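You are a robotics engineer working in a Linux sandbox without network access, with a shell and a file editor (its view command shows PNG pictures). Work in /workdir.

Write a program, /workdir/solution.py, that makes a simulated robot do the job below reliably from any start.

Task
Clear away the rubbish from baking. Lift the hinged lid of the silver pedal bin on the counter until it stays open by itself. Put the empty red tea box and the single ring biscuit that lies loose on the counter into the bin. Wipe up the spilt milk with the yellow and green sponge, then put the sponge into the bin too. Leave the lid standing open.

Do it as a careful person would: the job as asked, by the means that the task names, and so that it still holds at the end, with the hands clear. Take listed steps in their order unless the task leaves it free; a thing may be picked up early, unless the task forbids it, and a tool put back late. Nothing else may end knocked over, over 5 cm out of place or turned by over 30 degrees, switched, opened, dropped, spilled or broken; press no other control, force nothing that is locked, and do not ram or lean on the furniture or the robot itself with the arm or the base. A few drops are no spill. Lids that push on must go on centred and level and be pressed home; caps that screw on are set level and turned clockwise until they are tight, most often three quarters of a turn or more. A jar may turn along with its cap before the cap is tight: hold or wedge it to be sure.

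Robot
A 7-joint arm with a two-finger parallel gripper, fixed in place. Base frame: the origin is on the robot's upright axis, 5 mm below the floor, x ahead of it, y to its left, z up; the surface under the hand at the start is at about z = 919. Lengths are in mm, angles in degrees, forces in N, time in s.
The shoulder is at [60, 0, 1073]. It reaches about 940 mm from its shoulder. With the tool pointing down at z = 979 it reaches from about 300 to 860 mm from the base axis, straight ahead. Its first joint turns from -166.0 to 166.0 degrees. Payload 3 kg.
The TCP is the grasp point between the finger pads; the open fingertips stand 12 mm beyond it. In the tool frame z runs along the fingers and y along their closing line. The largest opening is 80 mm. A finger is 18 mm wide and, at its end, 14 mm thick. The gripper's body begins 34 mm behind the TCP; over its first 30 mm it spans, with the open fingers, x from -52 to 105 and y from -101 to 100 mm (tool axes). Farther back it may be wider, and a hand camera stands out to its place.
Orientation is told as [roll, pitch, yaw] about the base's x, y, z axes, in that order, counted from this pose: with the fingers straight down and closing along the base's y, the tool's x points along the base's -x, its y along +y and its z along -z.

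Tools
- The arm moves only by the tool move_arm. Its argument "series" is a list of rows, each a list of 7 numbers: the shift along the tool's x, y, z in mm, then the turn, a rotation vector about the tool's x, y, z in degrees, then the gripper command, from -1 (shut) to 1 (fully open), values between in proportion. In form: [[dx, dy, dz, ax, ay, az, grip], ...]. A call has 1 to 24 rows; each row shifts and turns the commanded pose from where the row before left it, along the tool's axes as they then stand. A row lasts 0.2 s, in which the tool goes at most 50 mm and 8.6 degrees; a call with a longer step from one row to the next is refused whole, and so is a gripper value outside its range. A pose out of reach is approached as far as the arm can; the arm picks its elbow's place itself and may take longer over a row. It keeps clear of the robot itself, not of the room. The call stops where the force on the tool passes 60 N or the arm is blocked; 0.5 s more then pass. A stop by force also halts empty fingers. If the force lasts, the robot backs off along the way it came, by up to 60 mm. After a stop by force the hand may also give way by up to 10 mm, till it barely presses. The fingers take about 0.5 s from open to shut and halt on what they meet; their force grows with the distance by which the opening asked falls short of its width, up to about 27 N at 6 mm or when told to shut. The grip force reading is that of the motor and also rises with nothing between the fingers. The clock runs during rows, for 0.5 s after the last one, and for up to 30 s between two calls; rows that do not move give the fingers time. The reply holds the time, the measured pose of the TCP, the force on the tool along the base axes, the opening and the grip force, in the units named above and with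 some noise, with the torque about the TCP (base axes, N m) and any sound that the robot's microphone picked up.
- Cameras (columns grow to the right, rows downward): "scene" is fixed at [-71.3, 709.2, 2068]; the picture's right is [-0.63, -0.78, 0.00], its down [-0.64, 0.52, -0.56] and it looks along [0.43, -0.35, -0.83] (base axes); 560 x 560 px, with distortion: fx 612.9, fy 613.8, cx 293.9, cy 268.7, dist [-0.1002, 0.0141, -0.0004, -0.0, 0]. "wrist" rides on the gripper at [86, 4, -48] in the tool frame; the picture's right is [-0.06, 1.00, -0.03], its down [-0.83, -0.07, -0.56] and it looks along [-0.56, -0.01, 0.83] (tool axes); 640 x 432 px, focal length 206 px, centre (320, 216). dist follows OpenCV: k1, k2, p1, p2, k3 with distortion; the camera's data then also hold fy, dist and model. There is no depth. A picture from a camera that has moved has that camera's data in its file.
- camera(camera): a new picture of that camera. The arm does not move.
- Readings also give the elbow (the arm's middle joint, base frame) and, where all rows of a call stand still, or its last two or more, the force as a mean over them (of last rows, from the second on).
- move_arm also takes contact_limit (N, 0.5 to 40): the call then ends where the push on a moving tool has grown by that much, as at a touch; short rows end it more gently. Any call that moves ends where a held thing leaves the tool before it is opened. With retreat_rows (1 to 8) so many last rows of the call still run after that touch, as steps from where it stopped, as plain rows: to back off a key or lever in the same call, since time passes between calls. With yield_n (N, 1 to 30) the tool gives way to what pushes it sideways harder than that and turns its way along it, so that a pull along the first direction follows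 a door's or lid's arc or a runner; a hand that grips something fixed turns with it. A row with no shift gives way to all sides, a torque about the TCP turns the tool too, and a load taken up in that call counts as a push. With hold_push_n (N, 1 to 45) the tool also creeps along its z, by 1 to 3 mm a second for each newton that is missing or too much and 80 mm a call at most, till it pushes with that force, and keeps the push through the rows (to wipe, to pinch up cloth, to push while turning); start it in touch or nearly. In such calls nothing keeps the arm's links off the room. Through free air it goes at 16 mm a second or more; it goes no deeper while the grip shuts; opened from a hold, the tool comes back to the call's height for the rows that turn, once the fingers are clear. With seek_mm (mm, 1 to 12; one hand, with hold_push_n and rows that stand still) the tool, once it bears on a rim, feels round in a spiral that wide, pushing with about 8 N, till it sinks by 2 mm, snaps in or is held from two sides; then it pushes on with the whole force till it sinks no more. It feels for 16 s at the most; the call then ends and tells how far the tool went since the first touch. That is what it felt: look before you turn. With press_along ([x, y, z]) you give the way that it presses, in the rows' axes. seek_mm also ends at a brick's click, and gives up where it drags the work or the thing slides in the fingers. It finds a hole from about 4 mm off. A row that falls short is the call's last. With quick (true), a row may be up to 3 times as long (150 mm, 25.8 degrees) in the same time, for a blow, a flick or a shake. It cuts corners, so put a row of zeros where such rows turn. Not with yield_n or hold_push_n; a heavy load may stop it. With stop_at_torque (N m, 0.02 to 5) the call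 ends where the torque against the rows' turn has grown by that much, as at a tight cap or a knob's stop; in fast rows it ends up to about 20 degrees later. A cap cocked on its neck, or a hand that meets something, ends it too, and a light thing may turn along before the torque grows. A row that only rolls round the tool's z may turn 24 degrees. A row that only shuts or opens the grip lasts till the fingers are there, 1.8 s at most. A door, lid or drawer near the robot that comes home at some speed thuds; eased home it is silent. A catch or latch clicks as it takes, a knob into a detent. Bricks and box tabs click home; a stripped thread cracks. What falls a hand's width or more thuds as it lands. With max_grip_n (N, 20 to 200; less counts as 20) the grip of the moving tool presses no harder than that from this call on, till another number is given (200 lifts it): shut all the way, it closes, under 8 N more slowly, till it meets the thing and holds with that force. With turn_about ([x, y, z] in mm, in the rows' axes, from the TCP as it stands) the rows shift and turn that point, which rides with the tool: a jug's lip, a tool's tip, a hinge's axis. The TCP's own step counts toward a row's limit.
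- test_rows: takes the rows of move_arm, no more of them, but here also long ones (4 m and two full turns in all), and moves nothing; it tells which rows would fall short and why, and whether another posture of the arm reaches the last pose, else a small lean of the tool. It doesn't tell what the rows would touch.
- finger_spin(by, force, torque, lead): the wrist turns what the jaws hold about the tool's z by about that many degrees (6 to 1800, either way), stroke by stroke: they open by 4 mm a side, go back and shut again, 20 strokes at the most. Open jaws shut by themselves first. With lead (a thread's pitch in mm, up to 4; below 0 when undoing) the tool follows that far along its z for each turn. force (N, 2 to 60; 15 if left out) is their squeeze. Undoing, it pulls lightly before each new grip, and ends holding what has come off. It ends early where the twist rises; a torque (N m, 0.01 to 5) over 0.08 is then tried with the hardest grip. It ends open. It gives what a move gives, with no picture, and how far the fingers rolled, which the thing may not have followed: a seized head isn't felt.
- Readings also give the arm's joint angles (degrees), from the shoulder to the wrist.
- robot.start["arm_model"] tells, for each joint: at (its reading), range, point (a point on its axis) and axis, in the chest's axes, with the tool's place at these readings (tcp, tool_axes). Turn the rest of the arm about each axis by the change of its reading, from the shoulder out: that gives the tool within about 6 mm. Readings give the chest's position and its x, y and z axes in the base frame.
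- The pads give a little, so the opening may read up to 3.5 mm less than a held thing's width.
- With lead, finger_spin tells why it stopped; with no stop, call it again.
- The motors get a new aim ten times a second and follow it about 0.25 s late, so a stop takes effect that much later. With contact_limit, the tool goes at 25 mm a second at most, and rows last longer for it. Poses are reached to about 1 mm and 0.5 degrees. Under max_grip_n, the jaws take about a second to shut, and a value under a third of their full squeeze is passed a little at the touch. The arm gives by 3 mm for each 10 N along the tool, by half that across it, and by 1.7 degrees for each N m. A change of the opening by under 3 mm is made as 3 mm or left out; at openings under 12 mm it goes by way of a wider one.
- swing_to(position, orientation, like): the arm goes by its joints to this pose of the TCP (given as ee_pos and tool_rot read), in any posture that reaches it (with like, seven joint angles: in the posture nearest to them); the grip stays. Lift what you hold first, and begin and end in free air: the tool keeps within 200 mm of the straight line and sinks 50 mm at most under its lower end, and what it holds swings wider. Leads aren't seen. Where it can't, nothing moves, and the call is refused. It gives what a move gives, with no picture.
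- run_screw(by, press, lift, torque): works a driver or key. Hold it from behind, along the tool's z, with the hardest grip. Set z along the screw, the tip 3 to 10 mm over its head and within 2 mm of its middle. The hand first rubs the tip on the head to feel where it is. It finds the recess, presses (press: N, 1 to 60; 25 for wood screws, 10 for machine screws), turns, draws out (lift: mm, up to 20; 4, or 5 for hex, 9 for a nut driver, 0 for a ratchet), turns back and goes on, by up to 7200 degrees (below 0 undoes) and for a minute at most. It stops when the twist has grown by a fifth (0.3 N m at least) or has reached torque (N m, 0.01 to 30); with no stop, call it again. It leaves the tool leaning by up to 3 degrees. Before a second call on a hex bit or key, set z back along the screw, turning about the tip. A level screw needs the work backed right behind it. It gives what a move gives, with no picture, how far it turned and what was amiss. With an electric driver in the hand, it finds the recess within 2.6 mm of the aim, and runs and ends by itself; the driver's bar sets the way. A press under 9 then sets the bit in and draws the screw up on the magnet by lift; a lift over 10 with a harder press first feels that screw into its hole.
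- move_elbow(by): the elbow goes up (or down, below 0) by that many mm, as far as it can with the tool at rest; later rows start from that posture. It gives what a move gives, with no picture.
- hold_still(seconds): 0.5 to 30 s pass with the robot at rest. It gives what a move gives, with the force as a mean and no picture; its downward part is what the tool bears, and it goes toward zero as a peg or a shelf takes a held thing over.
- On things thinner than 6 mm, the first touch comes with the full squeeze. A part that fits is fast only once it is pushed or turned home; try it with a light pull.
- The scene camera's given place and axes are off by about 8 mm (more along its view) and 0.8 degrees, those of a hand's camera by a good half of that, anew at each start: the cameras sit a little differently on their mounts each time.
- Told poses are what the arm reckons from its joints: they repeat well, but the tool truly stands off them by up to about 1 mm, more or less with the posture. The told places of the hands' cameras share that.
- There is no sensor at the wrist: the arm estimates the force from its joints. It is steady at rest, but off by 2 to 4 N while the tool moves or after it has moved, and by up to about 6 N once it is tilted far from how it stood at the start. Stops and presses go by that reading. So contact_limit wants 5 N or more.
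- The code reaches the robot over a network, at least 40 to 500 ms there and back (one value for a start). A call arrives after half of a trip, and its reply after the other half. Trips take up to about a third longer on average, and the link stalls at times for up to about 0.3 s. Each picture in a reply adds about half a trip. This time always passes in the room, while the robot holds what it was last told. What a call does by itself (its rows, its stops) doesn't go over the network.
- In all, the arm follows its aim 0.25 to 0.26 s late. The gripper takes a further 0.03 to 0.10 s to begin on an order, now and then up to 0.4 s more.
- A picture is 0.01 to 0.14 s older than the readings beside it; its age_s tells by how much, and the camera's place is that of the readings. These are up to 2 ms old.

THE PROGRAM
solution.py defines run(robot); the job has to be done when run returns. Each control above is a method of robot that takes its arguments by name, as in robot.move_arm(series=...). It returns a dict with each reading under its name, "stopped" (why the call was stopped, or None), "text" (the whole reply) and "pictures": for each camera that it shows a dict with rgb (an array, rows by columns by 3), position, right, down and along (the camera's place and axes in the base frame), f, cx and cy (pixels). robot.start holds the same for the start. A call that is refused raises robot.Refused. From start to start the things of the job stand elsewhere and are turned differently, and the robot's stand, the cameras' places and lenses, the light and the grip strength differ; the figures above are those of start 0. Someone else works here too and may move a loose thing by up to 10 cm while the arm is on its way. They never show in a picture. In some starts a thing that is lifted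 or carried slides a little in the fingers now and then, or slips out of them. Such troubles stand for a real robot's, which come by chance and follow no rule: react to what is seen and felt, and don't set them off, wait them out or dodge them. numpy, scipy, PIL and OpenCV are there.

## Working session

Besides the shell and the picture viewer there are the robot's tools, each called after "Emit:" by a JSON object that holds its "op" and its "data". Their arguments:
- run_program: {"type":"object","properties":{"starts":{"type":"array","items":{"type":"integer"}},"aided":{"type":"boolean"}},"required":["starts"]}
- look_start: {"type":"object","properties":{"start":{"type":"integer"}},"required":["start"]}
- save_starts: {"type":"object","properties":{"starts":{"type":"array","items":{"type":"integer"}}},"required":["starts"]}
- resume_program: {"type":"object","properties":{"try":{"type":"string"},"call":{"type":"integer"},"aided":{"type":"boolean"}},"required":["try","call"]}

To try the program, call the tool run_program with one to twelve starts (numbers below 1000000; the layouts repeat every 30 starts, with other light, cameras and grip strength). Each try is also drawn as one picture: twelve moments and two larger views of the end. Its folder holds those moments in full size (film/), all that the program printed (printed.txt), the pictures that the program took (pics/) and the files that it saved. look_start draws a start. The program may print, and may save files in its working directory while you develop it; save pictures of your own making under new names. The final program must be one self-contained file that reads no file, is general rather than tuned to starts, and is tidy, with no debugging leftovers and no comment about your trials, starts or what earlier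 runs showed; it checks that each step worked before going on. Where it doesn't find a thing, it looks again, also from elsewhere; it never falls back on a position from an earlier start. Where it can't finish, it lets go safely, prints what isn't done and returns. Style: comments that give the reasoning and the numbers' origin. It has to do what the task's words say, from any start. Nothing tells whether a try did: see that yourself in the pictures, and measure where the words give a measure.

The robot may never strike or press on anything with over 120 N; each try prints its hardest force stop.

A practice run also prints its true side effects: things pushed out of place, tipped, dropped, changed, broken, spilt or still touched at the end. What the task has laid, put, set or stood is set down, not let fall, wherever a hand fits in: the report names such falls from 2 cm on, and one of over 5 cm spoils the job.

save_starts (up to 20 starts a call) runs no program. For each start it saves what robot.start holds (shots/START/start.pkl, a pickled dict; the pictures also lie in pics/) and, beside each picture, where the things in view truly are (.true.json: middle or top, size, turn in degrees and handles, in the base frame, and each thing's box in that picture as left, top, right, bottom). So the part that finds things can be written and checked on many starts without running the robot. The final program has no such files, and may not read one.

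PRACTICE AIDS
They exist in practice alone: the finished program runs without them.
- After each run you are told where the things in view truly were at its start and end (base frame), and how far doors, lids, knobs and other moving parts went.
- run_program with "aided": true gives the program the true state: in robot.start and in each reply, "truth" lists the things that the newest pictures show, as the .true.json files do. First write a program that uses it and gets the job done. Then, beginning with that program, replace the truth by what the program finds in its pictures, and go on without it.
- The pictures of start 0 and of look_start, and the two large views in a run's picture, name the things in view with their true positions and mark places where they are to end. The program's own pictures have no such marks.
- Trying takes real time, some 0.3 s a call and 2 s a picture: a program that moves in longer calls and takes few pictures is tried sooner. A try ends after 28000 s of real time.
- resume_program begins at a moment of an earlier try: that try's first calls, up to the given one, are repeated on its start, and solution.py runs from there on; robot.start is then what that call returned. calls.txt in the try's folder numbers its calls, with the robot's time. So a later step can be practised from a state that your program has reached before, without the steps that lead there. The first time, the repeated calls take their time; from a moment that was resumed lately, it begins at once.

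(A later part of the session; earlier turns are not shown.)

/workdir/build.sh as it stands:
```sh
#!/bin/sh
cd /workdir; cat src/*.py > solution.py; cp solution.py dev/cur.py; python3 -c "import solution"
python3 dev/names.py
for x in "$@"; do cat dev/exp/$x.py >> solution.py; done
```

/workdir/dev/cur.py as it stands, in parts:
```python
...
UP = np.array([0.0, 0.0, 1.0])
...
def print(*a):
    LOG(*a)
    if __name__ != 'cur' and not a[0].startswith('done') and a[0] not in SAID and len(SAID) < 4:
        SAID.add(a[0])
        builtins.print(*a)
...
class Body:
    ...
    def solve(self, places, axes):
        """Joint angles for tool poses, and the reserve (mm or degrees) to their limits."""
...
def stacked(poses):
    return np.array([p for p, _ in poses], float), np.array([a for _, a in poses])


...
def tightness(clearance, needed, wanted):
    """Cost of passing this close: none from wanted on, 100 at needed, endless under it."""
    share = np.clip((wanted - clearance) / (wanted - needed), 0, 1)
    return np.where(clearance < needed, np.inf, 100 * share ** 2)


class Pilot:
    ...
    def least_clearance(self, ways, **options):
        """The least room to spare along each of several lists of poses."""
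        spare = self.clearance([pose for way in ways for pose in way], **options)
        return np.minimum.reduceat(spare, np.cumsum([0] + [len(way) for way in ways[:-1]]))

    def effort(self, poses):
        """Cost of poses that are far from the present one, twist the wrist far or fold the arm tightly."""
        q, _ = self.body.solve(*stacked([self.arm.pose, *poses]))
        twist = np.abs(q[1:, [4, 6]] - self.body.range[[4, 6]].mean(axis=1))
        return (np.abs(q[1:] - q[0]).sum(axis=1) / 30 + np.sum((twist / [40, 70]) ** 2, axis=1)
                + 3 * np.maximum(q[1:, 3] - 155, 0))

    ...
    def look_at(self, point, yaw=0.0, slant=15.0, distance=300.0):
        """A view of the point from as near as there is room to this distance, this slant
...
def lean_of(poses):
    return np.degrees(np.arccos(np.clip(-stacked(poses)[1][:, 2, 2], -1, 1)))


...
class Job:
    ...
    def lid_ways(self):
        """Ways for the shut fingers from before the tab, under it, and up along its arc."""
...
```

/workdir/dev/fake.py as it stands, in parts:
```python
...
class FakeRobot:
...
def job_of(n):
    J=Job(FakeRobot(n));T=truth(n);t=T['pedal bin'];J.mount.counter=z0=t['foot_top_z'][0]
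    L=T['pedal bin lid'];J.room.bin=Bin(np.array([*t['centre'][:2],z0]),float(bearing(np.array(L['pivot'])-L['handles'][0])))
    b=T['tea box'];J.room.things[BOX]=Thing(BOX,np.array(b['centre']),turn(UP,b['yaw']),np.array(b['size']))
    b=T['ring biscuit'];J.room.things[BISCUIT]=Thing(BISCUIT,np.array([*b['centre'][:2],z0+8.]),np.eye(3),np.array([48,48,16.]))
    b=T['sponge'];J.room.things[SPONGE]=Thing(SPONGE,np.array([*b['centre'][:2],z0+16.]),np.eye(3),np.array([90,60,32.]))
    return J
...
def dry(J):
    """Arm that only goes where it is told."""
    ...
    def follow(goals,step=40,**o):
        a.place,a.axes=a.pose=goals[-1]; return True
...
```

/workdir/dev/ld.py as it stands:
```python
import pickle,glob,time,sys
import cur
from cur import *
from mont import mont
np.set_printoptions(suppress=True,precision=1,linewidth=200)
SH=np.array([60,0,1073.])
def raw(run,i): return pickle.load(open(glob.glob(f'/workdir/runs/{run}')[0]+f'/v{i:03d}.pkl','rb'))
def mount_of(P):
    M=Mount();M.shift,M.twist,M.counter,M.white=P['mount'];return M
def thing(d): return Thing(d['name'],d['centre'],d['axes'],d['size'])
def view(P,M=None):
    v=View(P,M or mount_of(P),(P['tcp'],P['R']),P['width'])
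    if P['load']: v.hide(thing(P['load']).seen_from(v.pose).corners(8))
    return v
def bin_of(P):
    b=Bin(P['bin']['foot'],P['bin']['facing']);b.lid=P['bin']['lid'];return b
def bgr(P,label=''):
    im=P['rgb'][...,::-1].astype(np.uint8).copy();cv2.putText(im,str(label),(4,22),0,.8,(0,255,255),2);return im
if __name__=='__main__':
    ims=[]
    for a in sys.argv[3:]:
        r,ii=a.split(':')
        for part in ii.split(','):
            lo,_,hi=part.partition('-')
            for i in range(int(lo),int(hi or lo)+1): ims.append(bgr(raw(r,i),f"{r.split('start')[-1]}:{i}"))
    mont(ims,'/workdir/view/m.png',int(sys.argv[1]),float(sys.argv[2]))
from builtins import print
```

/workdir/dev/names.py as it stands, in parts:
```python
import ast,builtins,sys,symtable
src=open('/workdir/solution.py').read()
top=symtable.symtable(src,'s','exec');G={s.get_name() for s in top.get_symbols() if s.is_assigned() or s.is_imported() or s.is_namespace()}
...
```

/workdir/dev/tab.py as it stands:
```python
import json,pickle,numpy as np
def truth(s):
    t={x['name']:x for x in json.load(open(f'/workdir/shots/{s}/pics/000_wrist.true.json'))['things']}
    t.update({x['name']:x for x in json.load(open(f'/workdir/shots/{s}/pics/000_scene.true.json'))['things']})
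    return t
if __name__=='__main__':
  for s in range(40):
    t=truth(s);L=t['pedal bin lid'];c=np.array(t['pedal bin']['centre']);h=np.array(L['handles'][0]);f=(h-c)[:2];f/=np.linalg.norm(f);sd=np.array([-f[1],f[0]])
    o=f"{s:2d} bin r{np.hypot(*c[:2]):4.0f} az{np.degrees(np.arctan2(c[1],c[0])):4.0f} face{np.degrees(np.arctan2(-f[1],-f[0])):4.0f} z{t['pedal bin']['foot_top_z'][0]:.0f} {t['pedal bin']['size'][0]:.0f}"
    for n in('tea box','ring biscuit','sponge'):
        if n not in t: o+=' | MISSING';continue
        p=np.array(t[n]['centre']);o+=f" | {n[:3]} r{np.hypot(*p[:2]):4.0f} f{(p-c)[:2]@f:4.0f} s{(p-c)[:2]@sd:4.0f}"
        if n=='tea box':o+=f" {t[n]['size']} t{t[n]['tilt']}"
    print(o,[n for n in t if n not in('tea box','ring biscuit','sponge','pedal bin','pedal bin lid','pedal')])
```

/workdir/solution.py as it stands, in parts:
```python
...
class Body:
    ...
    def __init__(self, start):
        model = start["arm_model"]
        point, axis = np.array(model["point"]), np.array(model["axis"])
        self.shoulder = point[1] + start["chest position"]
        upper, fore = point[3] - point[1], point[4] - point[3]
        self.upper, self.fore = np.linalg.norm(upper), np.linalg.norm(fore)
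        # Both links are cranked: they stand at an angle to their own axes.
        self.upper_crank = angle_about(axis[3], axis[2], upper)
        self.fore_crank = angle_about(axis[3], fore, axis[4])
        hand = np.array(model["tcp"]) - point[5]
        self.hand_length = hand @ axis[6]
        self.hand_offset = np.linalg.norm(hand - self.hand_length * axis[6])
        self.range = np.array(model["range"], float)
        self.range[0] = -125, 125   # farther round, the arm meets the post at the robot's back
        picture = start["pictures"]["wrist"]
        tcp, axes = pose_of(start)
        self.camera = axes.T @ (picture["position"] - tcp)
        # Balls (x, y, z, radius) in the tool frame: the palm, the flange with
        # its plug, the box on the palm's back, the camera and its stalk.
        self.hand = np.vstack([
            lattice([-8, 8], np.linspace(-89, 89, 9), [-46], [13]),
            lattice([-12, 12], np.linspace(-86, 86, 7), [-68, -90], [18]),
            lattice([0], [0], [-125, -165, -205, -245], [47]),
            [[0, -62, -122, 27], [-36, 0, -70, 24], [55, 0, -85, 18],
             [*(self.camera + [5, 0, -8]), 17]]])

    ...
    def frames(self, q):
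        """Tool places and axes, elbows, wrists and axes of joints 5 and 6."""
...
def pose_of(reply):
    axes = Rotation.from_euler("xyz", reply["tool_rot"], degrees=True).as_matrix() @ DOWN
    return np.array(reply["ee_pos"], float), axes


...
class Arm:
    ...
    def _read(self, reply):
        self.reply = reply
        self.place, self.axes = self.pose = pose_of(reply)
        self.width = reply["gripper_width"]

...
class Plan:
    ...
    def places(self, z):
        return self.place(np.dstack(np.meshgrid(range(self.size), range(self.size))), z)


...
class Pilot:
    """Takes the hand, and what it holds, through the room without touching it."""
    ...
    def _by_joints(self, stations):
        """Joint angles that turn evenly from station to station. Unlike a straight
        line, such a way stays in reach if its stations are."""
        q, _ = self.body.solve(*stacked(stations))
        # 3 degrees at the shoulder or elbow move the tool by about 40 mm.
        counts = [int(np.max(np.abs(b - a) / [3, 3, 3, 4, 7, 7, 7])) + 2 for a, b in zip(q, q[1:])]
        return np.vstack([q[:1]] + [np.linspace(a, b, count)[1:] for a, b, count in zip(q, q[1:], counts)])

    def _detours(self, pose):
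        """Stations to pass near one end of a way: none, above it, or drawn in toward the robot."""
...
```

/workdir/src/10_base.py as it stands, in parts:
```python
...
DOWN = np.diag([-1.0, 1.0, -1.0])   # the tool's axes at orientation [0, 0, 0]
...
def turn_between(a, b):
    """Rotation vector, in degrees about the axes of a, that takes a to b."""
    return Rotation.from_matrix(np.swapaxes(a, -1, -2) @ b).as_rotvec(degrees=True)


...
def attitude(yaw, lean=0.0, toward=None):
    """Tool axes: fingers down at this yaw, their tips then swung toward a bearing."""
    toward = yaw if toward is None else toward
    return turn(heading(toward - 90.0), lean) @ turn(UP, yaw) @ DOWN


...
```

```bash
cd /workdir; sed -n 330,702p src/70_job.py
```

```text
        view = self.past_bin(self.pilot.look())
        if not before.lies_as(self.spot(name, [view], before.centre, 150, same_side_up=True)):
            return None
        thing = self.spot(name, [*views, view], before.centre, 15, same_side_up=True) or before
        return min(final_grips(thing) if final else all_grips(thing), key=lambda grip: apart(grip, aim))

    def pick_up(self, name, grip):
        """Come in to the grip and shut the jaws; their opening tells whether they hold the thing."""
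        pilot, arm, thing = self.pilot, self.arm, self.room.things[name]
        above = backed_off(grip, STAND_OFF)
        arm.move([above], step=20)
        if not arm.feel(grip):
            arm.move([backed_off(arm.pose, 3)])
        # After a fall it may lie on a board, which the hand then meets a little early.
        if np.linalg.norm(arm.place - grip[0]) < (20 if name in self.lost else 6):
            arm.jaws(0)
            # The sponge is squeezed to under half its width; the others keep theirs.
            width = thing.size[np.abs(grip[1][:, 1] @ thing.axes).argmax()]
            DEBUG('gripped', name, arm.width, arm.reply['grasp_force'], width, arm.place - grip[0])
            if (0.3 if name == SPONGE else 0.8) < arm.width / width < 1.2:
                pilot.load, self.taken_at = self.room.things.pop(name).held_from(grip), arm.pose
                self.lost.pop(name, None)
                return
        arm.jaws(OPEN)
        arm.move([above], step=20)
        raise Trouble("the fingers did not close round it")

    def let_go(self):
        """Open the jaws, and note where the load then is."""
        load, self.pilot.load = self.pilot.load, None
        if load is not None:
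            self.room.things[load.name] = load.seen_from(self.arm.pose)
        self.arm.jaws(OPEN)

    def lose(self):
        """Note where the load slipped out, and open the jaws."""
        load, self.pilot.load = self.pilot.load, None
        self.lost[load.name] = load.seen_from(self.arm.pose).centre
        self.arm.jaws(OPEN)

    def set_down(self, down):
        """Lower the load until the counter is felt, let go and back away."""
        if self.arm.feel(raised(down, 6)):
            self.arm.follow([raised(down, -20)], step=1.5, contact_limit=5)
        DEBUG('down', self.arm.place - down[0])
        DEBUG_LOOK(self.pilot)
        self.let_go()
        self.arm.move([backed_off(self.arm.pose, STAND_OFF)], step=20)

    def roll_over(self, box):
        """Roll the box from its side, where it is too wide for the jaws, onto its base: the shut
        fingers lift its upper flap on an arc about the base's edge. False if they have no room."""
        pilot, arm, mouth = self.pilot, self.arm, box.axes[:, 2]
        _, width, height = box.size
        edge = box.centre - height / 2 * mouth - width / 2 * box.up
        hook = (height - 18) * mouth + (width - 5) * box.up
        # Its middle passes over the edge after about 50 degrees.
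        arc = edge + turn(np.cross(mouth, box.up), np.linspace(-15, 58 - np.degrees(mouth[2]), 10)) @ hook
        options = []
        for lean, askew, roll in itertools.product((60, 48, 36), range(-50, 51, 25), range(0, 360, 45)):
            toward = bearing(-mouth) + askew
            axes = attitude(toward + roll, lean, toward)
            way = [(point - fingertip(axes, UP), axes) for point in (arc[0] + 35 * mouth, *arc)]
            options.append((2 * (60 - lean) + abs(askew) + 10 * (roll % 180 > 0), [*way, backed_off(way[-1], 60)]))
        costs, ways = zip(*options)
        costs = (costs + tightness(pilot.least_clearance(ways, opening=0, touching=[BOX]), 2, 12)
                 + tightness(pilot.least_clearance(ways, opening=0, without=[BOX]), 8, 30)
                 + pilot.effort([way[0] for way in ways]))
        DEBUG('roll', costs.min(), lean_of(ways[np.argmin(costs)][:1]))
        if np.isinf(costs.min()):
            return False
        before, *arc, _ = ways[np.argmin(costs)]
        arm.jaws(0)
        pilot.travel(before)
        arm.follow(arc, step=5, contact_limit=8)
        arm.move([backed_off(arm.pose, 60)], step=8)
        arm.jaws(OPEN)
        return True

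    def drag(self, thing):
        """Draw a thing that the hand has no room to take toward the free counter,
        with a fingertip pressed on its top, or hooked into it if it is the open box."""
        pilot, arm, room, name = self.pilot, self.arm, self.room, thing.name
        shifts = np.vstack([length * heading(np.arange(0.0, 360, 15)) for length in (80, 130)])
        swept = thing.balls()[:, :3] + shifts[:, None, None] * np.linspace(0, 1, 9)[:, None, None]
        gaps = room.distance(swept, ["counter", name]).min(axis=2)
        ends = (thing.centre + shifts) * FLAT + self.mount.counter * UP
        merits = (np.minimum(self.room_round(ends, name), 130) - self.unhandiness(ends)
                  - 20 * np.maximum(np.minimum(gaps[:, 0], 10) - gaps.min(axis=1), 0))
        for place, tried in self.drags:
            if flat_distance(place, thing.centre) < 20:   # it is still there, so that way it does not go
                merits -= 100 * (unit(shifts) @ unit(tried) > 0.8)
        point, hooked = thing.top, name == BOX and thing.up @ thing.axes[:, 2] > 0.9
        if hooked:
            # It is drawn by its leading end, and as much lengthwise as can be: sideways it would topple.
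            merits -= 80 * (unit(shifts) @ thing.axes[:, 1]) ** 4
            end = np.sign(thing.axes[:, 0] @ shifts[np.argmax(merits)]) * thing.axes[:, 0]
            merits[shifts @ end < 0] = -np.inf
            point = point + (thing.size[0] / 2 - 30) * end - 22 * UP
        options = []
        for (yaw, lean, toward), finger in itertools.product(
                lattice(range(0, 360, 15), (6, 12, 20, 30, 45, 55), range(0, 360, 30)), (0,) if hooked else (0, -1, 1)):
            axes = attitude(yaw, lean, toward)
            options.append((lean, finger, (point - fingertip(axes, -UP, finger), axes)))
        leans, fingers, presses = zip(*options)
        costs = leans + pilot.effort(presses) + tightness(pilot.clearance(presses, opening=OPEN, touching=[name]), 0, 4)
        for shift in shifts[np.argsort(-merits)[:5]]:
            ways = [[(place + step, axes) for step in (45 * UP, 0, shift / 2, shift)] for place, axes in presses]
            spare = pilot.least_clearance(ways, opening=OPEN, without=[name, "counter"])
            best = np.argmin(costs + tightness(spare, 7, 35))
            DEBUG('drag', shift, spare[best], costs[best], leans[best], fingers[best])
            if spare[best] > 7 and np.isfinite(costs[best]):
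                break
        else:
            raise Trouble("there is no room for the hand to take it")
        self.drags.append((thing.centre, shift))
        arm.jaws(OPEN if fingers[best] else 0)
        pilot.travel(raised(presses[best], 45))
        arm.feel(raised(presses[best], 8))
        arm.follow([raised(presses[best], 0 if hooked else -10)], step=1.5, contact_limit=5)
        DEBUG('pressed', arm.place - presses[best][0], arm.reply['wrist_force'])
        arm.follow([(arm.place + shift, arm.axes)], step=5, contact_limit=20)
        DEBUG('dragged', arm.place - presses[best][0], arm.reply['wrist_force'])
        arm.move([raised(arm.pose, 50)], step=15)
        arm.jaws(OPEN)

    def take(self, name):
        """Get a thing into its final grip; False if it turns out to be in the bin."""
        if self.pilot.load is not None:
            return True
        for _ in range(10):
            views = self.find(name)
            if views is None:
                return False
            thing = self.room.things[name]
            plan = self.plan_grip(thing)
            if plan is None:
                if not (name == BOX and thing.upright == 1 and self.roll_over(thing)):
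                    self.drag(thing)
                continue
            aim, way = plan
            grip = self.approach(name, views, aim, final=way is None)
            if grip is None:
                continue
            self.pick_up(name, grip)
            if way is None:
                self.arm.move([raised(self.arm.pose, 40)], step=15)
                return True
            # The way is moved along with the grip, which the last look has set right by a few mm.
            twist = turn(UP, bearing(grip[1][:, 1]) - bearing(aim[1][:, 1]))
            *way, down = [(place + self.arm.place - aim[0], twist @ axes) for place, axes in way]
            self.arm.move(way, step=20)
            self.set_down(down)
        raise Hopeless("it does not come to lie so that it can be taken")

    # ---- into the bin

    def landing(self):
        """Where the next thing is to lie: on the highest of what is in the bin."""
        tops = [platform(thing) for name, thing in self.room.things.items() if name in self.binned]
        return max(tops + [self.room.bin.foot + BIN_FLOOR * UP], key=lambda top: top[2])

    def release_pose(self):
        """The pose in the bin that brings the load closest over its landing."""
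        pilot, load, bin_, landing = self.pilot, self.pilot.load, self.room.bin, self.landing()
        azimuth = bearing(bin_.foot - self.shoulder)
        # 2 mm over its rest; the sponge rests about 5 mm lower than the sizes add up to.
        level = landing[2] + load.height / 2 + 2 - 5 * (load.name == SPONGE)

        def poses(rows):
            return list(zip(rows[:, :3], tilt(rows[:, 4:]) @ turn(UP, rows[:, 3]) @ DOWN))

        def score(rows):
            places, axes = stacked(poses(rows))
            middles = places + axes @ load.centre
            gap = middles[:, 2] - level
            spare = pilot.clearance(poses(rows), opening=OPEN, touching=self.binned)
            return -(gap ** 2 / np.where(gap > 0, 20, 0.5) + (flat_distance(middles, landing) / 2) ** 2
                     + np.sum((rows[:, 4:] / 1.5) ** 2, axis=1) + 30 * np.maximum(5 - spare, 0)
                     + ((rows[:, 3] - azimuth - 30) / 50) ** 2)
        # A box that is let go aslant would topple.
        slant = 0 if load.name == BOX else 3
        row, _ = max((climb(score, [*(bin_.foot + 12 * heading(yaw) + 220 * UP), yaw, 0, 0],
                            [4, 4, 6, 10, slant, slant], 4) for yaw in azimuth + np.arange(-90, 181, 45)),
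                     key=lambda fit: fit[1])
        DEBUG('release', row - [*bin_.foot, azimuth, 0, 0], 'landing', landing - bin_.foot, _)
        return poses(row[None])[0]

    def way_in(self, release):
        """Stations from beside the bin, over its rim, to just inside its mouth.

        That high up the arm is too short to hold the hand upright: it comes in
        with the fingers leaning outward and rights them as it sinks.
        """
        bin_, (place, axes) = self.room.bin, release
        azimuth = bearing(bin_.foot - self.shoulder)
        over = place * FLAT + (bin_.foot[2] + BIN_RIM) * UP
        hang = self.pilot.load.centre[2] + self.pilot.load.height / 2
        options = []
        for lean, extra, short, last_lean, aside in itertools.product(
                (0, 15, 30, 37, 45, 60), (25, 50), (0, 0.6), (0, 10, 20), (-45, 0)):
            cos, sin, _ = heading(float(lean))
            leans = turn(heading(azimuth - 90), np.minimum(lean, [lean, last_lean, last_lean / 4])) @ axes
            high = over + (hang * cos + 30 * sin + extra) * UP - short * hang * sin * heading(azimuth)
            stations = [(high - 190 * heading(azimuth - aside), leans[0]), (high, leans[0]),
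                        (over + 30 * UP, leans[1]), (over - 45 * UP, leans[2])]
            options.append((lean / 5 + extra / 10 + last_lean / 5 + aside / 10, stations))
        costs, ways = zip(*options)
        outer = self.pilot.least_clearance([way[:1] + straight(way[0], way[1:3], 20) for way in ways])
        inner = self.pilot.least_clearance([straight(way[2], way[3:], 15) for way in ways], touching=self.binned)
        costs = costs + tightness(outer, 8, 25) + tightness(inner, 2, 6)
        if np.isinf(costs.min()):
            raise Trouble("no way into the bin is in reach")
        DEBUG('way in', costs.min(), outer[np.argmin(costs)], inner[np.argmin(costs)], lean_of(ways[np.argmin(costs)]))
        return ways[np.argmin(costs)]

    def free_sponge(self):
        """Open the jaws, and see that the sponge does not follow a finger over its last 5 mm.
        If it clings, the rising hand would tip it off the pile, so it is gripped again."""
        views = []
        for opening in (OPEN - 10, OPEN):
            self.arm.jaws(opening)
            views.append(self.pilot.look())
        if sponge_shift(views, self.pilot.load.seen_from(self.arm.pose)) > 1.5:
            self.arm.jaws(0)
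            raise Trouble("the sponge clings to a finger")

    def put_in_bin(self):
        """Lower the load into the bin, let go, and see where it has come to lie."""
        pilot, arm, name = self.pilot, self.arm, self.pilot.load.name
        for _ in range(3):
            release = self.release_pose()
            beside, high, mouth, inside = self.way_in(release)
            pilot.travel(beside)
            # Past the load only a part of the bin shows, which places it to about 8 mm.
            if not self.bin_has_moved(pilot.look(), 15):
                break
        else:
            raise Trouble("the bin is seen somewhere else each time")
        way_out, views = [beside], []
        try:
            for station in (high, mouth):
                arm.move([station], step=22)
                way_out.append(station)
            DEBUG_LOOK(pilot)
            if arm.feel(inside):
                way_out.append(inside)
                arm.feel(release)
            if arm.place[2] > release[0][2] + 25:
                raise Trouble("the hand met something on its way into the bin")
            DEBUG_LOOK(pilot)
            if name == SPONGE:
                self.free_sponge()
            self.let_go()
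            self.binned.add(name)
            way_out.append(raised(arm.pose, 40))
        except Slipped:
            self.lose()
            raise
        finally:
            for station in reversed(way_out):
                arm.move([station], step=18)
                if station is inside or station is mouth:
                    views.append(pilot.look())
        # Let go so far below the rim, it is in the bin even if it has rolled out of sight.
        if not self.find_in_bin(name, views):
            del self.room.things[name]

    def throw_away(self, name):
        if name not in self.binned and self.take(name):
            self.put_in_bin()

    # ---- the milk

    def strokes(self, wet):
        """Poses to and fro over the wet places, along the sponge's length, in lanes half its width apart."""
        load = self.pilot.load
        level = self.mount.counter + load.centre[2] + load.height / 2
        options = []
        for yaw, beyond in itertools.product(range(0, 360, 15), (20, 5, -10, -25)):
            along, across, _ = (wet @ turn(UP, yaw)).T
            ends = (along.min() + along.max()) / 2 + np.array([-1, 1]) * max(np.ptp(along) / 2 + beyond, 25)
            spread = max(np.ptp(across) - 24, 0)
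            lanes = (across.min() + across.max()) / 2 + np.linspace(-0.5, 0.5, int(spread / 30) + 2) * spread
            way = [(turn(UP, yaw) @ [end, lane, level], attitude(yaw))
                   for number, lane in enumerate(lanes) for end in ends[::(-1) ** number]]
            # Beyond the counter's edge the pressing hand would sink, and then strike the edge.
            overhang = max(30 - self.room.counter.inside(stacked(way)[0]).min(), 0)
            options.append((4 * len(lanes) - beyond + 5 * overhang, way))
        costs, ways = zip(*options)
        spare = self.pilot.least_clearance([straight(raised(way[0], 60), way + [raised(way[-1], 40)], 30)
                                            for way in ways], without=["counter"])
        costs = costs + tightness(spare, 8, 30) + self.pilot.effort([way[0] for way in ways])
        if np.isinf(costs.min()):
            raise Trouble("there is no room for the hand over the milk")
        DEBUG('strokes', costs.min(), spare[np.argmin(costs)], len(ways[np.argmin(costs)]), self.room.counter.inside(stacked(ways[np.argmin(costs)])[0]).min())
        return ways[np.argmin(costs)]

    def wipe(self):
        pilot, arm = self.pilot, self.arm
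        if self.milk is None:
            self.milk = find_milk([self.of_counter(view) for view in self.sweep()], self.room, self.shoulder)
        if self.milk is None:
            raise Trouble("no milk is seen")
        if not self.take(SPONGE):
            raise Trouble("the sponge has fallen into the bin")
        wet = self.milk
        for _ in range(3):
            first, *rest = self.strokes(wet)
            pilot.travel(raised(first, 40))
            arm.feel(first)
            DEBUG('touch', arm.place - first[0], arm.reply['wrist_force'])
            wiped = arm.follow(rest, step=12, hold_push_n=5)
            DEBUG('wiped', arm.place - rest[-1][0], arm.reply['wrist_force'], arm.width)
            arm.move([raised(arm.pose, 40)], step=15)
            if wiped:
                # From far apart, so that the lamps' glare lies elsewhere in each view.
                wet = find_traces([self.of_counter(pilot.look_at(self.milk.mean(axis=0), yaw, slant, 270))
                                   for yaw, slant in ((60, 33), (0, -15), (-60, 33))], self.milk)
                if wet is None:
                    return
        raise Hopeless("some milk is still seen after three passes")

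    # ---- after trouble

    def recover(self, trouble):
        """Leave the hand empty, open and clear; what it still holds goes back where it was taken."""
        pilot, arm = self.pilot, self.arm
        if pilot.load is not None and not isinstance(trouble, Slipped):
            try:
                pilot.travel(raised(self.taken_at, 35))
                return self.set_down(self.taken_at)
            except Trouble as more:
                print(f"  trouble: {more}")
        if pilot.load is not None:
            self.lose()
        arm.jaws(OPEN)
        if arm.place[2] < self.mount.counter + 160:
            ways = [straight(arm.pose, [away(arm.pose, STAND_OFF)], 25) for away in (raised, backed_off)]
            arm.follow(ways[np.argmax(pilot.least_clearance(ways, without=["counter"]))], step=25, contact_limit=10)

    def attempt(self, step, tries):
        """Run a step until it works; gives its last trouble if it never does."""
        for _ in range(tries):
            try:
                return step()
            except Exception as error:   # whatever it is, a refused call too, the hand must let go safely
                trouble = error
            print(f"  trouble: {trouble}")
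            try:
                self.recover(trouble)
            except (Trouble, self.pilot.robot.Refused) as more:
                print(f"  trouble: {more}")
            if isinstance(trouble, Hopeless):
                break
        return trouble


def run(robot):
    job = Job(robot)
    # What the survey misses is looked for again when its turn comes.
    obstacle = job.attempt(job.survey, 2)
    if job.surveyed:
        obstacle = job.attempt(job.open_lid, 5)
    print(f"NOT DONE: open the lid: {obstacle}" if obstacle else "done: open the lid")
    for title, step in (("put the tea box into the bin", lambda: job.throw_away(BOX)),
                        ("put the biscuit into the bin", lambda: job.throw_away(BISCUIT)),
                        ("wipe up the milk", job.wipe),
                        ("put the sponge into the bin", lambda: job.throw_away(SPONGE)),
                        ("leave the lid standing open", job.open_lid)):
        trouble = "the bin is not open" if obstacle else job.attempt(step, 8)
        print(f"NOT DONE: {title}: {trouble}" if trouble else f"done: {title}")
        DEBUG('time', job.arm.reply['time'], time.process_time())
```

```bash
cd /workdir; sed -n 22,36p runs/056_start147/calls.txt; ls dev/exp; cat dev/t33.py; cd dev; cat > t60.py <<'E'
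from fake import *
for n in range(30):
    J=job_of(n);p=J.pilot;dry(J);J.arm.width=0
    b=J.room.bin
    # pose from which the bin is looked at
    got=[]
    p.travel=lambda g:(got.append(g),J.arm.follow([g]))
    p.look=lambda:None
    J.arm.width=80
    p.look_at(b.foot + 260 * UP - 60 * b.back, slant=38, distance=380)
    J.arm.width=0
    costs, angles, ways = zip(*J.lid_ways())
    c=(costs + tightness(p.least_clearance(ways, without=["lid"], touching=["bin"]), 3, 8)+ p.effort([way[0] for way in ways]))
    w=ways[np.argmin(c)]
    q,r=p.body.solve(*stacked([got[0]]+w))
    print(n,b.foot[:2].round(),round(b.facing),'look',q[0].round(),'before',q[1].round(),'maxq1',q[:,0].max().round(),lean_of(w[:1]).round(),np.isfinite(c).sum())
E
PYTHONPATH=. python3 t60.py
```

```text
22 49.5 s move_elbow
23 49.7 s camera
24 74.6 s move_arm
25 74.9 s camera
26 80.7 s move_arm
27 85.0 s move_arm
28 86.4 s move_arm
29 89.7 s move_arm
30 90.6 s move_elbow
31 90.8 s camera
32 96.7 s move_arm
33 100.5 s move_arm
34 101.8 s move_arm
35 105.2 s move_arm
36 106.2 s move_elbow
drag1.py
drop.py
dropbin.py
from fake import *
o=[]
for n in range(30):
    J=job_of(n);J.arm.width=0;p=J.pilot
    costs,angles,ways=zip(*J.lid_ways())
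    c=costs+tightness(p.least_clearance(ways,without=["lid"],touching=["bin"]),3,8)+p.effort([w[0] for w in ways])
    o.append((n,angles[np.argmin(c)],round(p.clearance([ways[np.argmin(c)][0]])[0])))
print(o)Traceback (most recent call last):
  File "/workdir/dev/t60.py", line 1, in <module>
    from fake import *
  File "/workdir/dev/fake.py", line 1, in <module>
    from ld import *
  File "/workdir/dev/ld.py", line 2, in <module>
    import cur
  File "/workdir/dev/cur.py", line 24, in <module>
    import cv2
ModuleNotFoundError: No module named 'cv2'
```

```bash
cd /workdir/dev; echo $PYTHONPATH; python3 t60.py
```

```text
0 [335. 554.] 63 look [ 63. -23.   0.  90.   0.  94.  -0.] before [ 64. -46.   0. 153.  -0.  25.   1.] maxq1 64.0 [48.] 6
1 [618.  13.] 7 look [  0. -34.   0.  98.   0.  96.  -1.] before [ -3. -59.  -0. 160.  14.  32. -19.] maxq1 2.0 [48.] 11
2 [455. 487.] 38 look [ 53. -22.   0.  89.  -0.  93.   1.] before [ 56. -43.   0. 152. -42.  22.  50.] maxq1 56.0 [55.] 15
3 [336. 582.] 32 look [ 68. -17.   0.  85.  -0.  92.   0.] before [ 87. -27.   0. 136. -59.  51.  86.] maxq1 87.0 [55.] 33
4 [433. 484.] 54 look [ 52. -24.   0.  90.  -0.  94.   0.] before [ 51. -48.   0. 155.   5.  25.  -6.] maxq1 53.0 [48.] 6
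5 [478. 479.] 44 look [ 50. -20.   0.  87.  -0.  93.   1.] before [ 51. -42.   0. 151. -13.  24.  17.] maxq1 51.0 [48.] 6
6 [598.   2.] 4 look [ -1. -34.  -0.  96.   0.  98.  -1.] before [ -3. -64.  -0. 161.   8.  36. -10.] maxq1 1.0 [48.] 12
7 [611. 450.] 14 look [41. -7.  0. 75.  0. 92. -0.] before [ 52. -20.   0. 132. -60.  36.  79.] maxq1 52.0 [55.] 26
8 [274. 653.] 54 look [ 74. -11.   0.  77.  -0.  94.   0.] before [ 80. -29.   0. 140. -53.  27.  65.] maxq1 80.0 [55.] 29
9 [413. 519.] 64 look [ 56. -21.   0.  88.  -0.  93.   1.] before [ 54. -44.   0. 155.  32.  16. -37.] maxq1 58.0 [55.] 12
10 [173. 675.] 91 look [ 79. -12.   0.  81.   0.  92.  -0.] before [ 79. -31.   0. 146.  42.  15. -48.] maxq1 82.0 [55.] 14
11 [375. 510.] 55 look [ 59. -26.   0.  91.  -0.  95.   0.] before [ 60. -50.   0. 155.  -7.  27.   9.] maxq1 60.0 [48.] 12
12 [ 76. 640.] 66 look [ 92. -20.   0.  89.  -0.  92.   1.] before [102. -35.   0. 145. -56.  35.  73.] maxq1 102.0 [55.] 33
13 [454. 468.] 35 look [ 51. -25.   0.  92.   0.  92.  -0.] before [ 57. -45.   0. 154. -46.  25.  56.] maxq1 57.0 [55.] 15
14 [330. 496.] 62 look [ 62. -31.   0.  95.  -0.  96.   1.] before [ 61. -58.   0. 159.   2.  31.  -2.] maxq1 62.0 [48.] 12
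15 [290. 604.] 38 look [ 73. -18.   0.  86.  -0.  92.   0.] before [ 90. -28.   0. 137. -60.  49.  85.] maxq1 90.0 [55.] 33
16 [701. -70.] -3 look [ -7. -20.  -0.  89.   0.  91.  -0.] before [ -7. -40.  -0. 152.   9.  21. -11.] maxq1 -6.0 [48.] 6
17 [476. 491.] 58 look [ 49. -20.   0.  87.  -0.  92.   0.] before [ 48. -40.   0. 153.  32.  15. -37.] maxq1 51.0 [55.] 12
18 [482. 512.] 30 look [ 52. -15.   0.  82.   0.  93.  -1.] before [ 61. -32.   0. 142. -55.  32.  70.] maxq1 61.0 [55.] 33
19 [664.  73.] 14 look [  7. -26.   0.  94.  -0.  92.   1.] before [  4. -47.   0. 155.  18.  25. -23.] maxq1 8.0 [48.] 6
20 [400. 454.] 36 look [ 56. -31.   0.  96.  -0.  96.   0.] before [ 66. -54.   0. 157. -47.  35.  60.] maxq1 66.0 [55.] 23
21 [508. 421.] 39 look [ 45. -25.   0.  92.  -0.  93.   1.] before [ 45. -46.   0. 154. -10.  24.  13.] maxq1 45.0 [48.] 6
22 [477. 498.] 43 look [ 51. -19.   0.  87.  -0.  92.   0.] before [ 53. -38.   0. 149. -19.  23.  25.] maxq1 53.0 [48.] 6
23 [682.  94.] 8 look [  8. -22.   0.  90.   0.  93.  -1.] before [  9. -44.   0. 153.  -2.  23.   3.] maxq1 9.0 [48.] 6
24 [512. 427.] 42 look [ 44. -24.   0.  93.  -0.  91.   0.] before [ 44. -45.   0. 154.  -4.  22.   5.] maxq1 44.0 [48.] 6
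25 [357. 543.] 82 look [ 59. -22.   0.  89.  -0.  93.   0.] before [ 49. -41.   0. 149.  53.  34. -68.] maxq1 64.0 [55.] 33
26 [399. 521.] 50 look [ 57. -23.   0.  90.   0.  93.  -0.] before [ 58. -45.   0. 156. -25.  16.  28.] maxq1 58.0 [55.] 12
27 [ 55. 662.] 76 look [ 92. -15.   0.  81.  -0.  94.   0.] before [ 96. -35.   0. 145. -47.  23.  56.] maxq1 96.0 [55.] 23
28 [391. 460.] 41 look [ 56. -29.   0.  93.  -0.  96.   0.] before [ 65. -54.   0. 155. -30.  38.  41.] maxq1 65.0 [48.] 15
29 [188. 688.] 34 look [84. -4.  0. 69. -0. 95.  1.] before [105.  -7.   0. 113. -58.  66.  94.] maxq1 105.0 [55.] 43
```

```bash
cd /workdir; cat > dev/exp/posture.py <<'E'


def run(robot):
    import builtins
    p = Pilot(robot)
    def show(tag, r):
        p.arm._read(r)
        q, _ = p.body.solve(*stacked([p.arm.pose]))
        builtins.print(tag, r['time'], r['ee_pos'], r['joint angles'], r['elbow'], '| model', q[0].round().tolist(), p.body.frames(q)[2][0].round().tolist(), r['stopped'])
        return q[0]
    q = show('start', robot.start)
    show('elbow', robot.move_elbow(by=10))
    r = robot.swing_to(position=robot.start['ee_pos'], orientation=robot.start['tool_rot'], like=[float(x) for x in q])
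    show('swing', r)
    builtins.print(r['text'][-400:])
E
./build.sh posture; python3 - <<'E'
s=open('/workdir/solution.py').read()
s=s.replace('''        picture = start["pictures"]["wrist"]
        tcp, axes = pose_of(start)
        self.camera = axes.T @ (picture["position"] - tcp)''','''        self.camera = np.array([86., 4, -48])''')
open('/workdir/solution.py','w').write(s)
E
for f in runs/0[345]*/log.txt; do python3 - "$f" <<'E'
import sys,re
m=0;qq=None
for l in open(sys.argv[1]):
    r=re.match(r'  # view (\d+) [\d.]+ (\[[^\]]*\])',l)
    if r:
        q=eval(r.group(2))
        if q[0]>m: m=q[0];qq=(r.group(1),q)
if m>100: print(sys.argv[1],qq)
E
done
```

```text
runs/030_start25/log.txt ('20', [162.5, -16.4, -42.2, 73.7, -12.8, 128.7, -2.7])
runs/031_start12/log.txt ('40', [118.8, 15.3, -33.5, 95.2, 8.9, 72.5, -136.2])
runs/036_start27/log.txt ('42', [129.5, -17.5, -26.3, 81.1, -11.8, 94.6, 7.9])
runs/039_start42/log.txt ('12', [105.2, -20.5, -9.5, 88.3, -4.5, 91.7, 3.5])
runs/039_start45/log.txt ('60', [118.7, -13.5, -31.9, 74.4, -9.6, 128.7, -7.3])
runs/042_start72/log.txt ('11', [109.1, -19.5, -11.7, 86.1, -6.6, 93.1, 5.2])
runs/042_start75/log.txt ('18', [106.0, 1.9, -64.2, 96.8, 2.1, 85.1, -1.8])
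runs/043_start102/log.txt ('11', [104.3, -19.5, -9.3, 86.8, -4.9, 92.4, 3.6])
runs/056_start147/log.txt ('15', [140.4, -17.4, -34.4, 78.2, -14.5, 96.2, 9.4])
```

Emit:
{"op": "resume_program", "data": {"try": "056_start147", "call": 25}}

```text
start 147: the program crashed; ended at 76 s after 2 calls; force stops 0; side effects: sponge was laid on the spill, not wiped over it; picture: runs/057_start147/film.png
truly, at the start (base frame, mm): pedal bin lid middle [55.0, 661.0, 1287.0], turned to -0.0 degrees (shut 0.0, open 94.0); ring biscuit middle [458.0, 476.0, 930.0], turned 153.0 degrees; pedal bin middle [55.0, 662.0, 1096.0], turned -14.0 degrees; tea box middle [660.0, 435.0, 964.0], turned -131.0 degrees; sponge middle [283.0, 353.0, 940.0]
truly, at the end (base frame, mm): pedal bin lid middle [55.0, 661.0, 1287.0], turned to -0.0 degrees (shut 0.0, open 94.0); ring biscuit middle [458.0, 476.0, 930.0], turned 153.0 degrees; pedal bin middle [55.0, 662.0, 1096.0], turned -14.0 degrees; tea box middle [660.0, 435.0, 964.0], turned -131.0 degrees; sponge middle [283.0, 353.0, 940.0]
truly, parts that move: pedal bin lid turns from 0 (shut) to 94 (open) degrees: -0 at the start, -0 to -0 on the way, -0 at the end; spice drawer slides from 0 (shut) to 380 (open) mm: 0 at the start, 0 to 0 on the way, 0 at the end
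start 74.9 [40.7, 474.9, 1469.7] [113.7, -14.0, -16.0, 78.6, -5.9, 95.1, 4.0] [81.0, 9.1, 1399.0] | model [92.0, -13.0, 0.0, 79.0, -0.0, 95.0, 0.0] [60.0, 8.0, 1399.0] None
elbow 75.8 [40.8, 474.9, 1469.6] [113.7, -14.0, -16.0, 78.6, -5.8, 95.1, 4.0] [81.0, 9.1, 1399.0] | model [92.0, -13.0, 0.0, 79.0, -0.0, 95.0, 1.0] [60.0, 8.0, 1399.0] None
Traceback (most recent call last):
  File "solution.py", line 2148, in run
    r = robot.swing_to(position=robot.start['ee_pos'], orientation=robot.start['tool_rot'], like=[float(x) for x in q])
Refused: it found no way there; nothing moved
```

```bash
cd /workdir; cat > dev/exp/posture.py <<'E'


def run(robot):
    import builtins
    say = builtins.print
    p = Pilot(robot)
    def show(tag, r):
        p.arm._read(r)
        q, _ = p.body.solve(*stacked([p.arm.pose]))
        say(tag, r['time'], r['ee_pos'], r['joint angles'], r['elbow'], '| model', q[0].round().tolist(), p.body.frames(q)[2][0].round().tolist(), r['stopped'])
        return q[0]
    def rot(axes):
        return [float(x) for x in Rotation.from_matrix(axes @ DOWN.T).as_euler('xyz', degrees=True)]
    q = show('start', robot.start)
    before = (np.array([8.62, 484.18, 1246.93]), attitude(76., 55))
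    ang = p._by_joints([p.arm.pose, before])
    places, axes, *_ = p.body.frames(ang)
    poses = [p.arm.pose] + list(zip(places, axes))[1:]
    rows = [[*map(float, [*a.T @ (n - pl), *turn_between(a, na)]), 1.0] for (pl, a), (n, na) in zip(poses, poses[1:])]
    r = robot.test_rows(series=rows)
    say({k: v for k, v in r.items() if k != 'pictures'})
    for d in (0, 5, 20):
        for like in (q, None):
            try:
                o = {} if like is None else dict(like=[float(x) for x in like])
                r = robot.swing_to(position=[float(x) for x in p.arm.place + [0, 0, d]], orientation=rot(p.arm.axes), **o)
                show(f'swing {d} {like is None}', r)
                say(r['text'][-200:])
                break
            except robot.Refused as e:
                say(d, like is None, e)
    r = robot.test_rows(series=rows)
    say(r['text'])
E
./build.sh posture; python3 - <<'E'
s=open('/workdir/solution.py').read()
s=s.replace('''        picture = start["pictures"]["wrist"]
        tcp, axes = pose_of(start)
        self.camera = axes.T @ (picture["position"] - tcp)''','''        self.camera = np.array([86., 4, -48])''')
open('/workdir/solution.py','w').write(s)
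E
sed -n 1,123p src/10_base.py
```

```text
"""Clear away the rubbish from baking.

1. Survey. The hand camera sweeps the counter. The stone's grain gives the
   counter's height and the camera's true place; models of the bin, the bowl,
   the box, the biscuit and the sponge are fitted to the pictures, and the
   milk is found by its paleness.
2. Lid. The shut fingers lift the tab along its arc until the lid stands.
3. Box, then biscuit. The hand reaches only half way down the bin, so what it
   lets go there would fall some 15 cm. The box is therefore stood on end on
   the counter, taken by its top and lowered close to the bin's floor. The
   biscuit, and later the sponge, are laid on it.
4. Milk. The sponge is pressed on and drawn over it in lanes, until none is seen.
5. The sponge goes into the bin, and the lid is checked once more.

Each thing is looked at again just before it is taken, and sought anew if it has
been moved or has slipped. Lengths are in mm, angles in degrees, forces in N. A
pose is a place and a matrix whose columns are its axes, in the base frame.
Where there is a choice of ways, each gets a cost, and the cheapest is taken.
"""
import copy
import itertools
import time

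import cv2
import numpy as np
from scipy import ndimage
from scipy.optimize import least_squares
from scipy.spatial.transform import Rotation

UP = np.array([0.0, 0.0, 1.0])
FLAT = np.array([1.0, 1.0, 0.0])
DOWN = np.diag([-1.0, 1.0, -1.0])   # the tool's axes at orientation [0, 0, 0]

# The robot, from its description.
NOMINAL_COUNTER = 919.0   # only a first guess: the height is measured
OPEN = 80.0               # widest opening
TIP = 12.0                # fingertips beyond the TCP
ROOMY = 80.0              # cost up to which a grip is taken: about 10 mm to spare
PALM = 34.0               # the gripper's body behind the TCP
STAND_OFF = 75.0          # from here the hand comes straight in to a grip

# The bin, measured in pictures; heights are above the counter.
BIN_RADIUS = 123.5        # over the dark ring at the rim, and the lid
BIN_WALL = 120.0
BIN_INSIDE = 115.0
BIN_RIM = 347.0
BIN_FLOOR = 24.0
HINGE = (126.0, 349.0)    # behind the middle, height
LID_TOP = 380.0
LID_STAYS = 76.0          # degrees from which the lid stands by itself
TAB = (124.0, 145.0, 37.0, 353.0)     # from, to (before the middle), half width, top
PEDAL = (127.0, 175.0, 47.0, 44.0)


class Trouble(Exception):
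    """A step did not work; the message tells what was seen or felt."""


class Hopeless(Trouble):
    """A step did not work, and beginning it again would not help."""


class Slipped(Trouble):
    """The thing in the hand is no longer there."""


# ----------------------------------------------------------------- geometry

def unit(v):
    v = np.asarray(v, float)
    return v / np.maximum(np.linalg.norm(v, axis=-1, keepdims=True), 1e-9)


def dot(a, b):
    return np.sum(a * b, axis=-1)


def flat_distance(a, b):
    return np.linalg.norm(np.asarray(a)[..., :2] - np.asarray(b)[..., :2], axis=-1)


def heading(degrees):
    a = np.radians(degrees)
    return np.stack([np.cos(a), np.sin(a), np.zeros_like(a)], axis=-1)


def bearing(v):
    return np.degrees(np.arctan2(v[..., 1], v[..., 0]))


def turn(axis, degrees):
    return Rotation.from_rotvec(unit(axis) * np.asarray(degrees)[..., None], degrees=True).as_matrix()


def tilt(degrees):
    """Rotations for rows of degrees about x and y."""
    return Rotation.from_rotvec(np.c_[degrees, np.zeros(len(degrees))], degrees=True).as_matrix()


def turn_between(a, b):
    """Rotation vector, in degrees about the axes of a, that takes a to b."""
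    return Rotation.from_matrix(np.swapaxes(a, -1, -2) @ b).as_rotvec(degrees=True)


def angle_about(axis, a, b):
    return np.degrees(np.arctan2(dot(axis, np.cross(a, b)), dot(a, b)))


def attitude(yaw, lean=0.0, toward=None):
    """Tool axes: fingers down at this yaw, their tips then swung toward a bearing."""
    toward = yaw if toward is None else toward
    return turn(heading(toward - 90.0), lean) @ turn(UP, yaw) @ DOWN


def lattice(*axes):
    return np.array(list(itertools.product(*axes)), float)


def box_distance(half, *offsets):
    """Distance from a box of these half sizes, given the offsets from its middle."""
    beyond = [np.abs(offset) - size for offset, size in zip(offsets, half)]
    return np.sqrt(sum(np.maximum(b, 0) ** 2 for b in beyond)) + np.minimum(np.max(beyond, axis=0), 0)
```

Emit:
{"op": "resume_program", "data": {"try": "056_start147", "call": 25}}

```text
start 147: the program ran to its end; ended at 79 s after 8 calls; force stops 0; side effects: sponge was laid on the spill, not wiped over it; picture: runs/058_start147/film.png
truly, at the start (base frame, mm): pedal bin lid middle [55.0, 661.0, 1287.0], turned to -0.0 degrees (shut 0.0, open 94.0); ring biscuit middle [458.0, 476.0, 930.0], turned 153.0 degrees; pedal bin middle [55.0, 662.0, 1096.0], turned -14.0 degrees; tea box middle [660.0, 435.0, 964.0], turned -131.0 degrees; sponge middle [283.0, 353.0, 940.0]
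truly, at the end (base frame, mm): pedal bin lid middle [55.0, 661.0, 1287.0], turned to -0.0 degrees (shut 0.0, open 94.0); ring biscuit middle [458.0, 476.0, 930.0], turned 153.0 degrees; pedal bin middle [55.0, 662.0, 1096.0], turned -14.0 degrees; tea box middle [660.0, 435.0, 964.0], turned -131.0 degrees; sponge middle [283.0, 353.0, 940.0]
truly, parts that move: pedal bin lid turns from 0 (shut) to 94 (open) degrees: -0 at the start, -0 to -0 on the way, -0 at the end
start 74.9 [40.8, 474.8, 1469.5] [113.7, -14.0, -16.0, 78.6, -5.9, 95.1, 4.0] [80.9, 8.9, 1399.0] | model [92.0, -13.0, 0.0, 79.0, -0.0, 95.0, 0.0] [60.0, 8.0, 1399.0] None
{'stopped': None, 'text': 'every row is in reach', 'every row is in reach': ''}
0 False it found no way there; nothing moved
swing 0 True 75.9 [41.0, 474.8, 1469.4] [113.7, -14.0, -16.0, 78.6, -5.8, 95.1, 4.0] [80.9, 8.9, 1399.0] | model [92.0, -13.0, 0.0, 79.0, -0.0, 95.0, 0.0] [60.0, 8.0, 1399.0] None
rasp_force: 0.1
joint angles: [113.7, -14.0, -16.0, 78.6, -5.8, 95.1, 4.0]
elbow: [80.9, 8.9, 1399.0]
chest position: [0.2, 0.0, 1072.9]
chest axes: [[1.0, 0.0, 0.0], [0.0, 1.0, 0.0], [0.0, 0.0, 1.0]]
5 False it found no way there; nothing moved
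swing 5 True 77.5 [40.9, 474.9, 1474.4] [138.0, -16.1, -33.2, 76.8, -13.1, 97.0, 8.6] [105.9, 19.0, 1396.0] | model [92.0, -13.0, 0.0, 77.0, -0.0, 96.0, 0.0] [60.0, 12.0, 1399.0] None
: 0.1
joint angles: [138.0, -16.1, -33.2, 76.8, -13.1, 97.0, 8.6]
elbow: [105.9, 19.0, 1396.0]
chest position: [0.2, 0.0, 1072.9]
chest axes: [[1.0, 0.0, 0.0001], [0.0, 1.0, 0.0], [-0.0001, 0.0, 1.0]]
20 False it found no way there; nothing moved
swing 20 True 78.5 [41.0, 475.1, 1494.8] [132.4, -11.5, -31.1, 69.7, -9.1, 100.3, 5.7] [87.0, 33.0, 1397.2] | model [92.0, -9.0, 0.0, 70.0, -0.0, 100.0, 0.0] [59.0, 30.0, 1398.0] None
e: 0.1
joint angles: [132.4, -11.5, -31.1, 69.7, -9.1, 100.3, 5.7]
elbow: [87.0, 33.0, 1397.2]
chest position: [0.1, 0.0, 1072.9]
chest axes: [[1.0, 0.0, 0.0001], [0.0, 1.0, 0.0], [-0.0001, 0.0, 1.0]]
every row is in reach
```

```bash
cd /workdir; grep -h -c "" /dev/null; grep -H "out of reach, approached" runs/0[2-5]*/log.txt | grep -v '^runs/056' | grep ' ! ' | cut -c1-230; cat > dev/exp/posture.py <<'E'


def run(robot):
    import builtins
    say = builtins.print
    p = Pilot(robot)
    for lean in (48, 55, 65):
      before = (np.array([8.62, 484.18, 1246.93]), attitude(76., lean))
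      for det in p._detours(before):
        ang = p._by_joints([p.arm.pose, *det, before])
        places, axes, *_ = p.body.frames(ang)
        idx = np.unique(np.linspace(0, len(ang) - 1, 25).round().astype(int))[1:]
        poses = [p.arm.pose] + list(zip(places[idx], axes[idx]))
        rows = [[*map(float, [*a.T @ (n - pl), *turn_between(a, na)]), 1.0] for (pl, a), (n, na) in zip(poses, poses[1:])]
        t = time.time()
        r = robot.test_rows(series=rows)
        say(lean, det and det[0][0].round(), len(ang), ang[:, 0].max().round(), round(time.time() - t, 2), list(r)[2:], r['text'][:260])
E
./build.sh posture; python3 - <<'E'
s=open('/workdir/solution.py').read()
s=s.replace('''        picture = start["pictures"]["wrist"]
        tcp, axes = pose_of(start)
        self.camera = axes.T @ (picture["position"] - tcp)''','''        self.camera = np.array([86., 4, -48])''')
open('/workdir/solution.py','w').write(s)
E
```

```text
0
runs/029_start10/log.txt:  ! 200.2 [-59.2, 419.9, 1085.3] 63.7 ["out of reach, approached as far as the arm can: row 17 (row 17: the arm would meet the robot's body; short by "]
runs/029_start10/log.txt:  ! 212.8 [591.3, 414.6, 1131.7] 63.7 ['out of reach, approached as far as the arm can: row 5 (row 5: joint 1 at its end (1 is at the shoulder); short']
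runs/029_start10/log.txt:  ! 215.5 [592.4, 414.4, 1132.3] 79.8 ['out of reach, approached as far as the arm can: row 1 (row 1: joint 1 at its end (1 is at the shoulder); short']
runs/029_start10/log.txt:  ! 217.2 [592.5, 414.2, 1133.4] 79.8 ['out of reach, approached as far as the arm can: row 1 (row 1: joint 1 at its end (1 is at the shoulder); short']
runs/029_start10/log.txt:  ! 219.0 [592.3, 414.3, 1134.9] 79.8 ['out of reach, approached as far as the arm can: row 1 (row 1: joint 1 at its end (1 is at the shoulder); short']
runs/029_start10/log.txt:  ! 220.8 [592.4, 413.8, 1135.4] 79.8 ['out of reach, approached as far as the arm can: row 1 (row 1: joint 1 at its end (1 is at the shoulder); short']
runs/029_start10/log.txt:  ! 222.6 [593.3, 412.8, 1136.5] 79.8 ['out of reach, approached as far as the arm can: row 1 (row 1: joint 1 at its end (1 is at the shoulder); short']
runs/030_start25/log.txt:  ! 207.0 [-27.5, 367.0, 1424.9] 79.7 ["out of reach, approached as far as the arm can: row 5 (row 5: the arm would meet the robot's body; short by 10"]
runs/030_start25/log.txt:  ! 369.2 [-22.6, 375.4, 1421.3] 79.7 ["out of reach, approached as far as the arm can: row 2 (row 2: the arm would meet the robot's body; short by 19"]
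runs/030_start25/log.txt:  ! 442.2 [-22.2, 377.8, 1417.6] 79.7 ["out of reach, approached as far as the arm can: row 2 (row 2: the arm would meet the robot's body; short by 21"]
runs/030_start25/log.txt:  ! 516.0 [-28.9, 371.6, 1422.3] 79.7 ["out of reach, approached as far as the arm can: row 2 (row 2: the arm would meet the robot's body; short by 10"]
runs/030_start25/log.txt:  ! 596.8 [-22.1, 377.7, 1420.5] 79.7 ["out of reach, approached as far as the arm can: row 2 (row 2: the arm would meet the robot's body; short by 21"]
runs/030_start25/log.txt:  ! 702.2 [-21.3, 376.7, 1421.1] 79.7 ["out of reach, approached as far as the arm can: row 2 (row 2: the arm would meet the robot's body; short by 21"]
runs/030_start25/log.txt:  ! 792.8 [-21.5, 377.8, 1420.3] 79.7 ["out of reach, approached as far as the arm can: row 2 (row 2: the arm would meet the robot's body; short by 21"]
```

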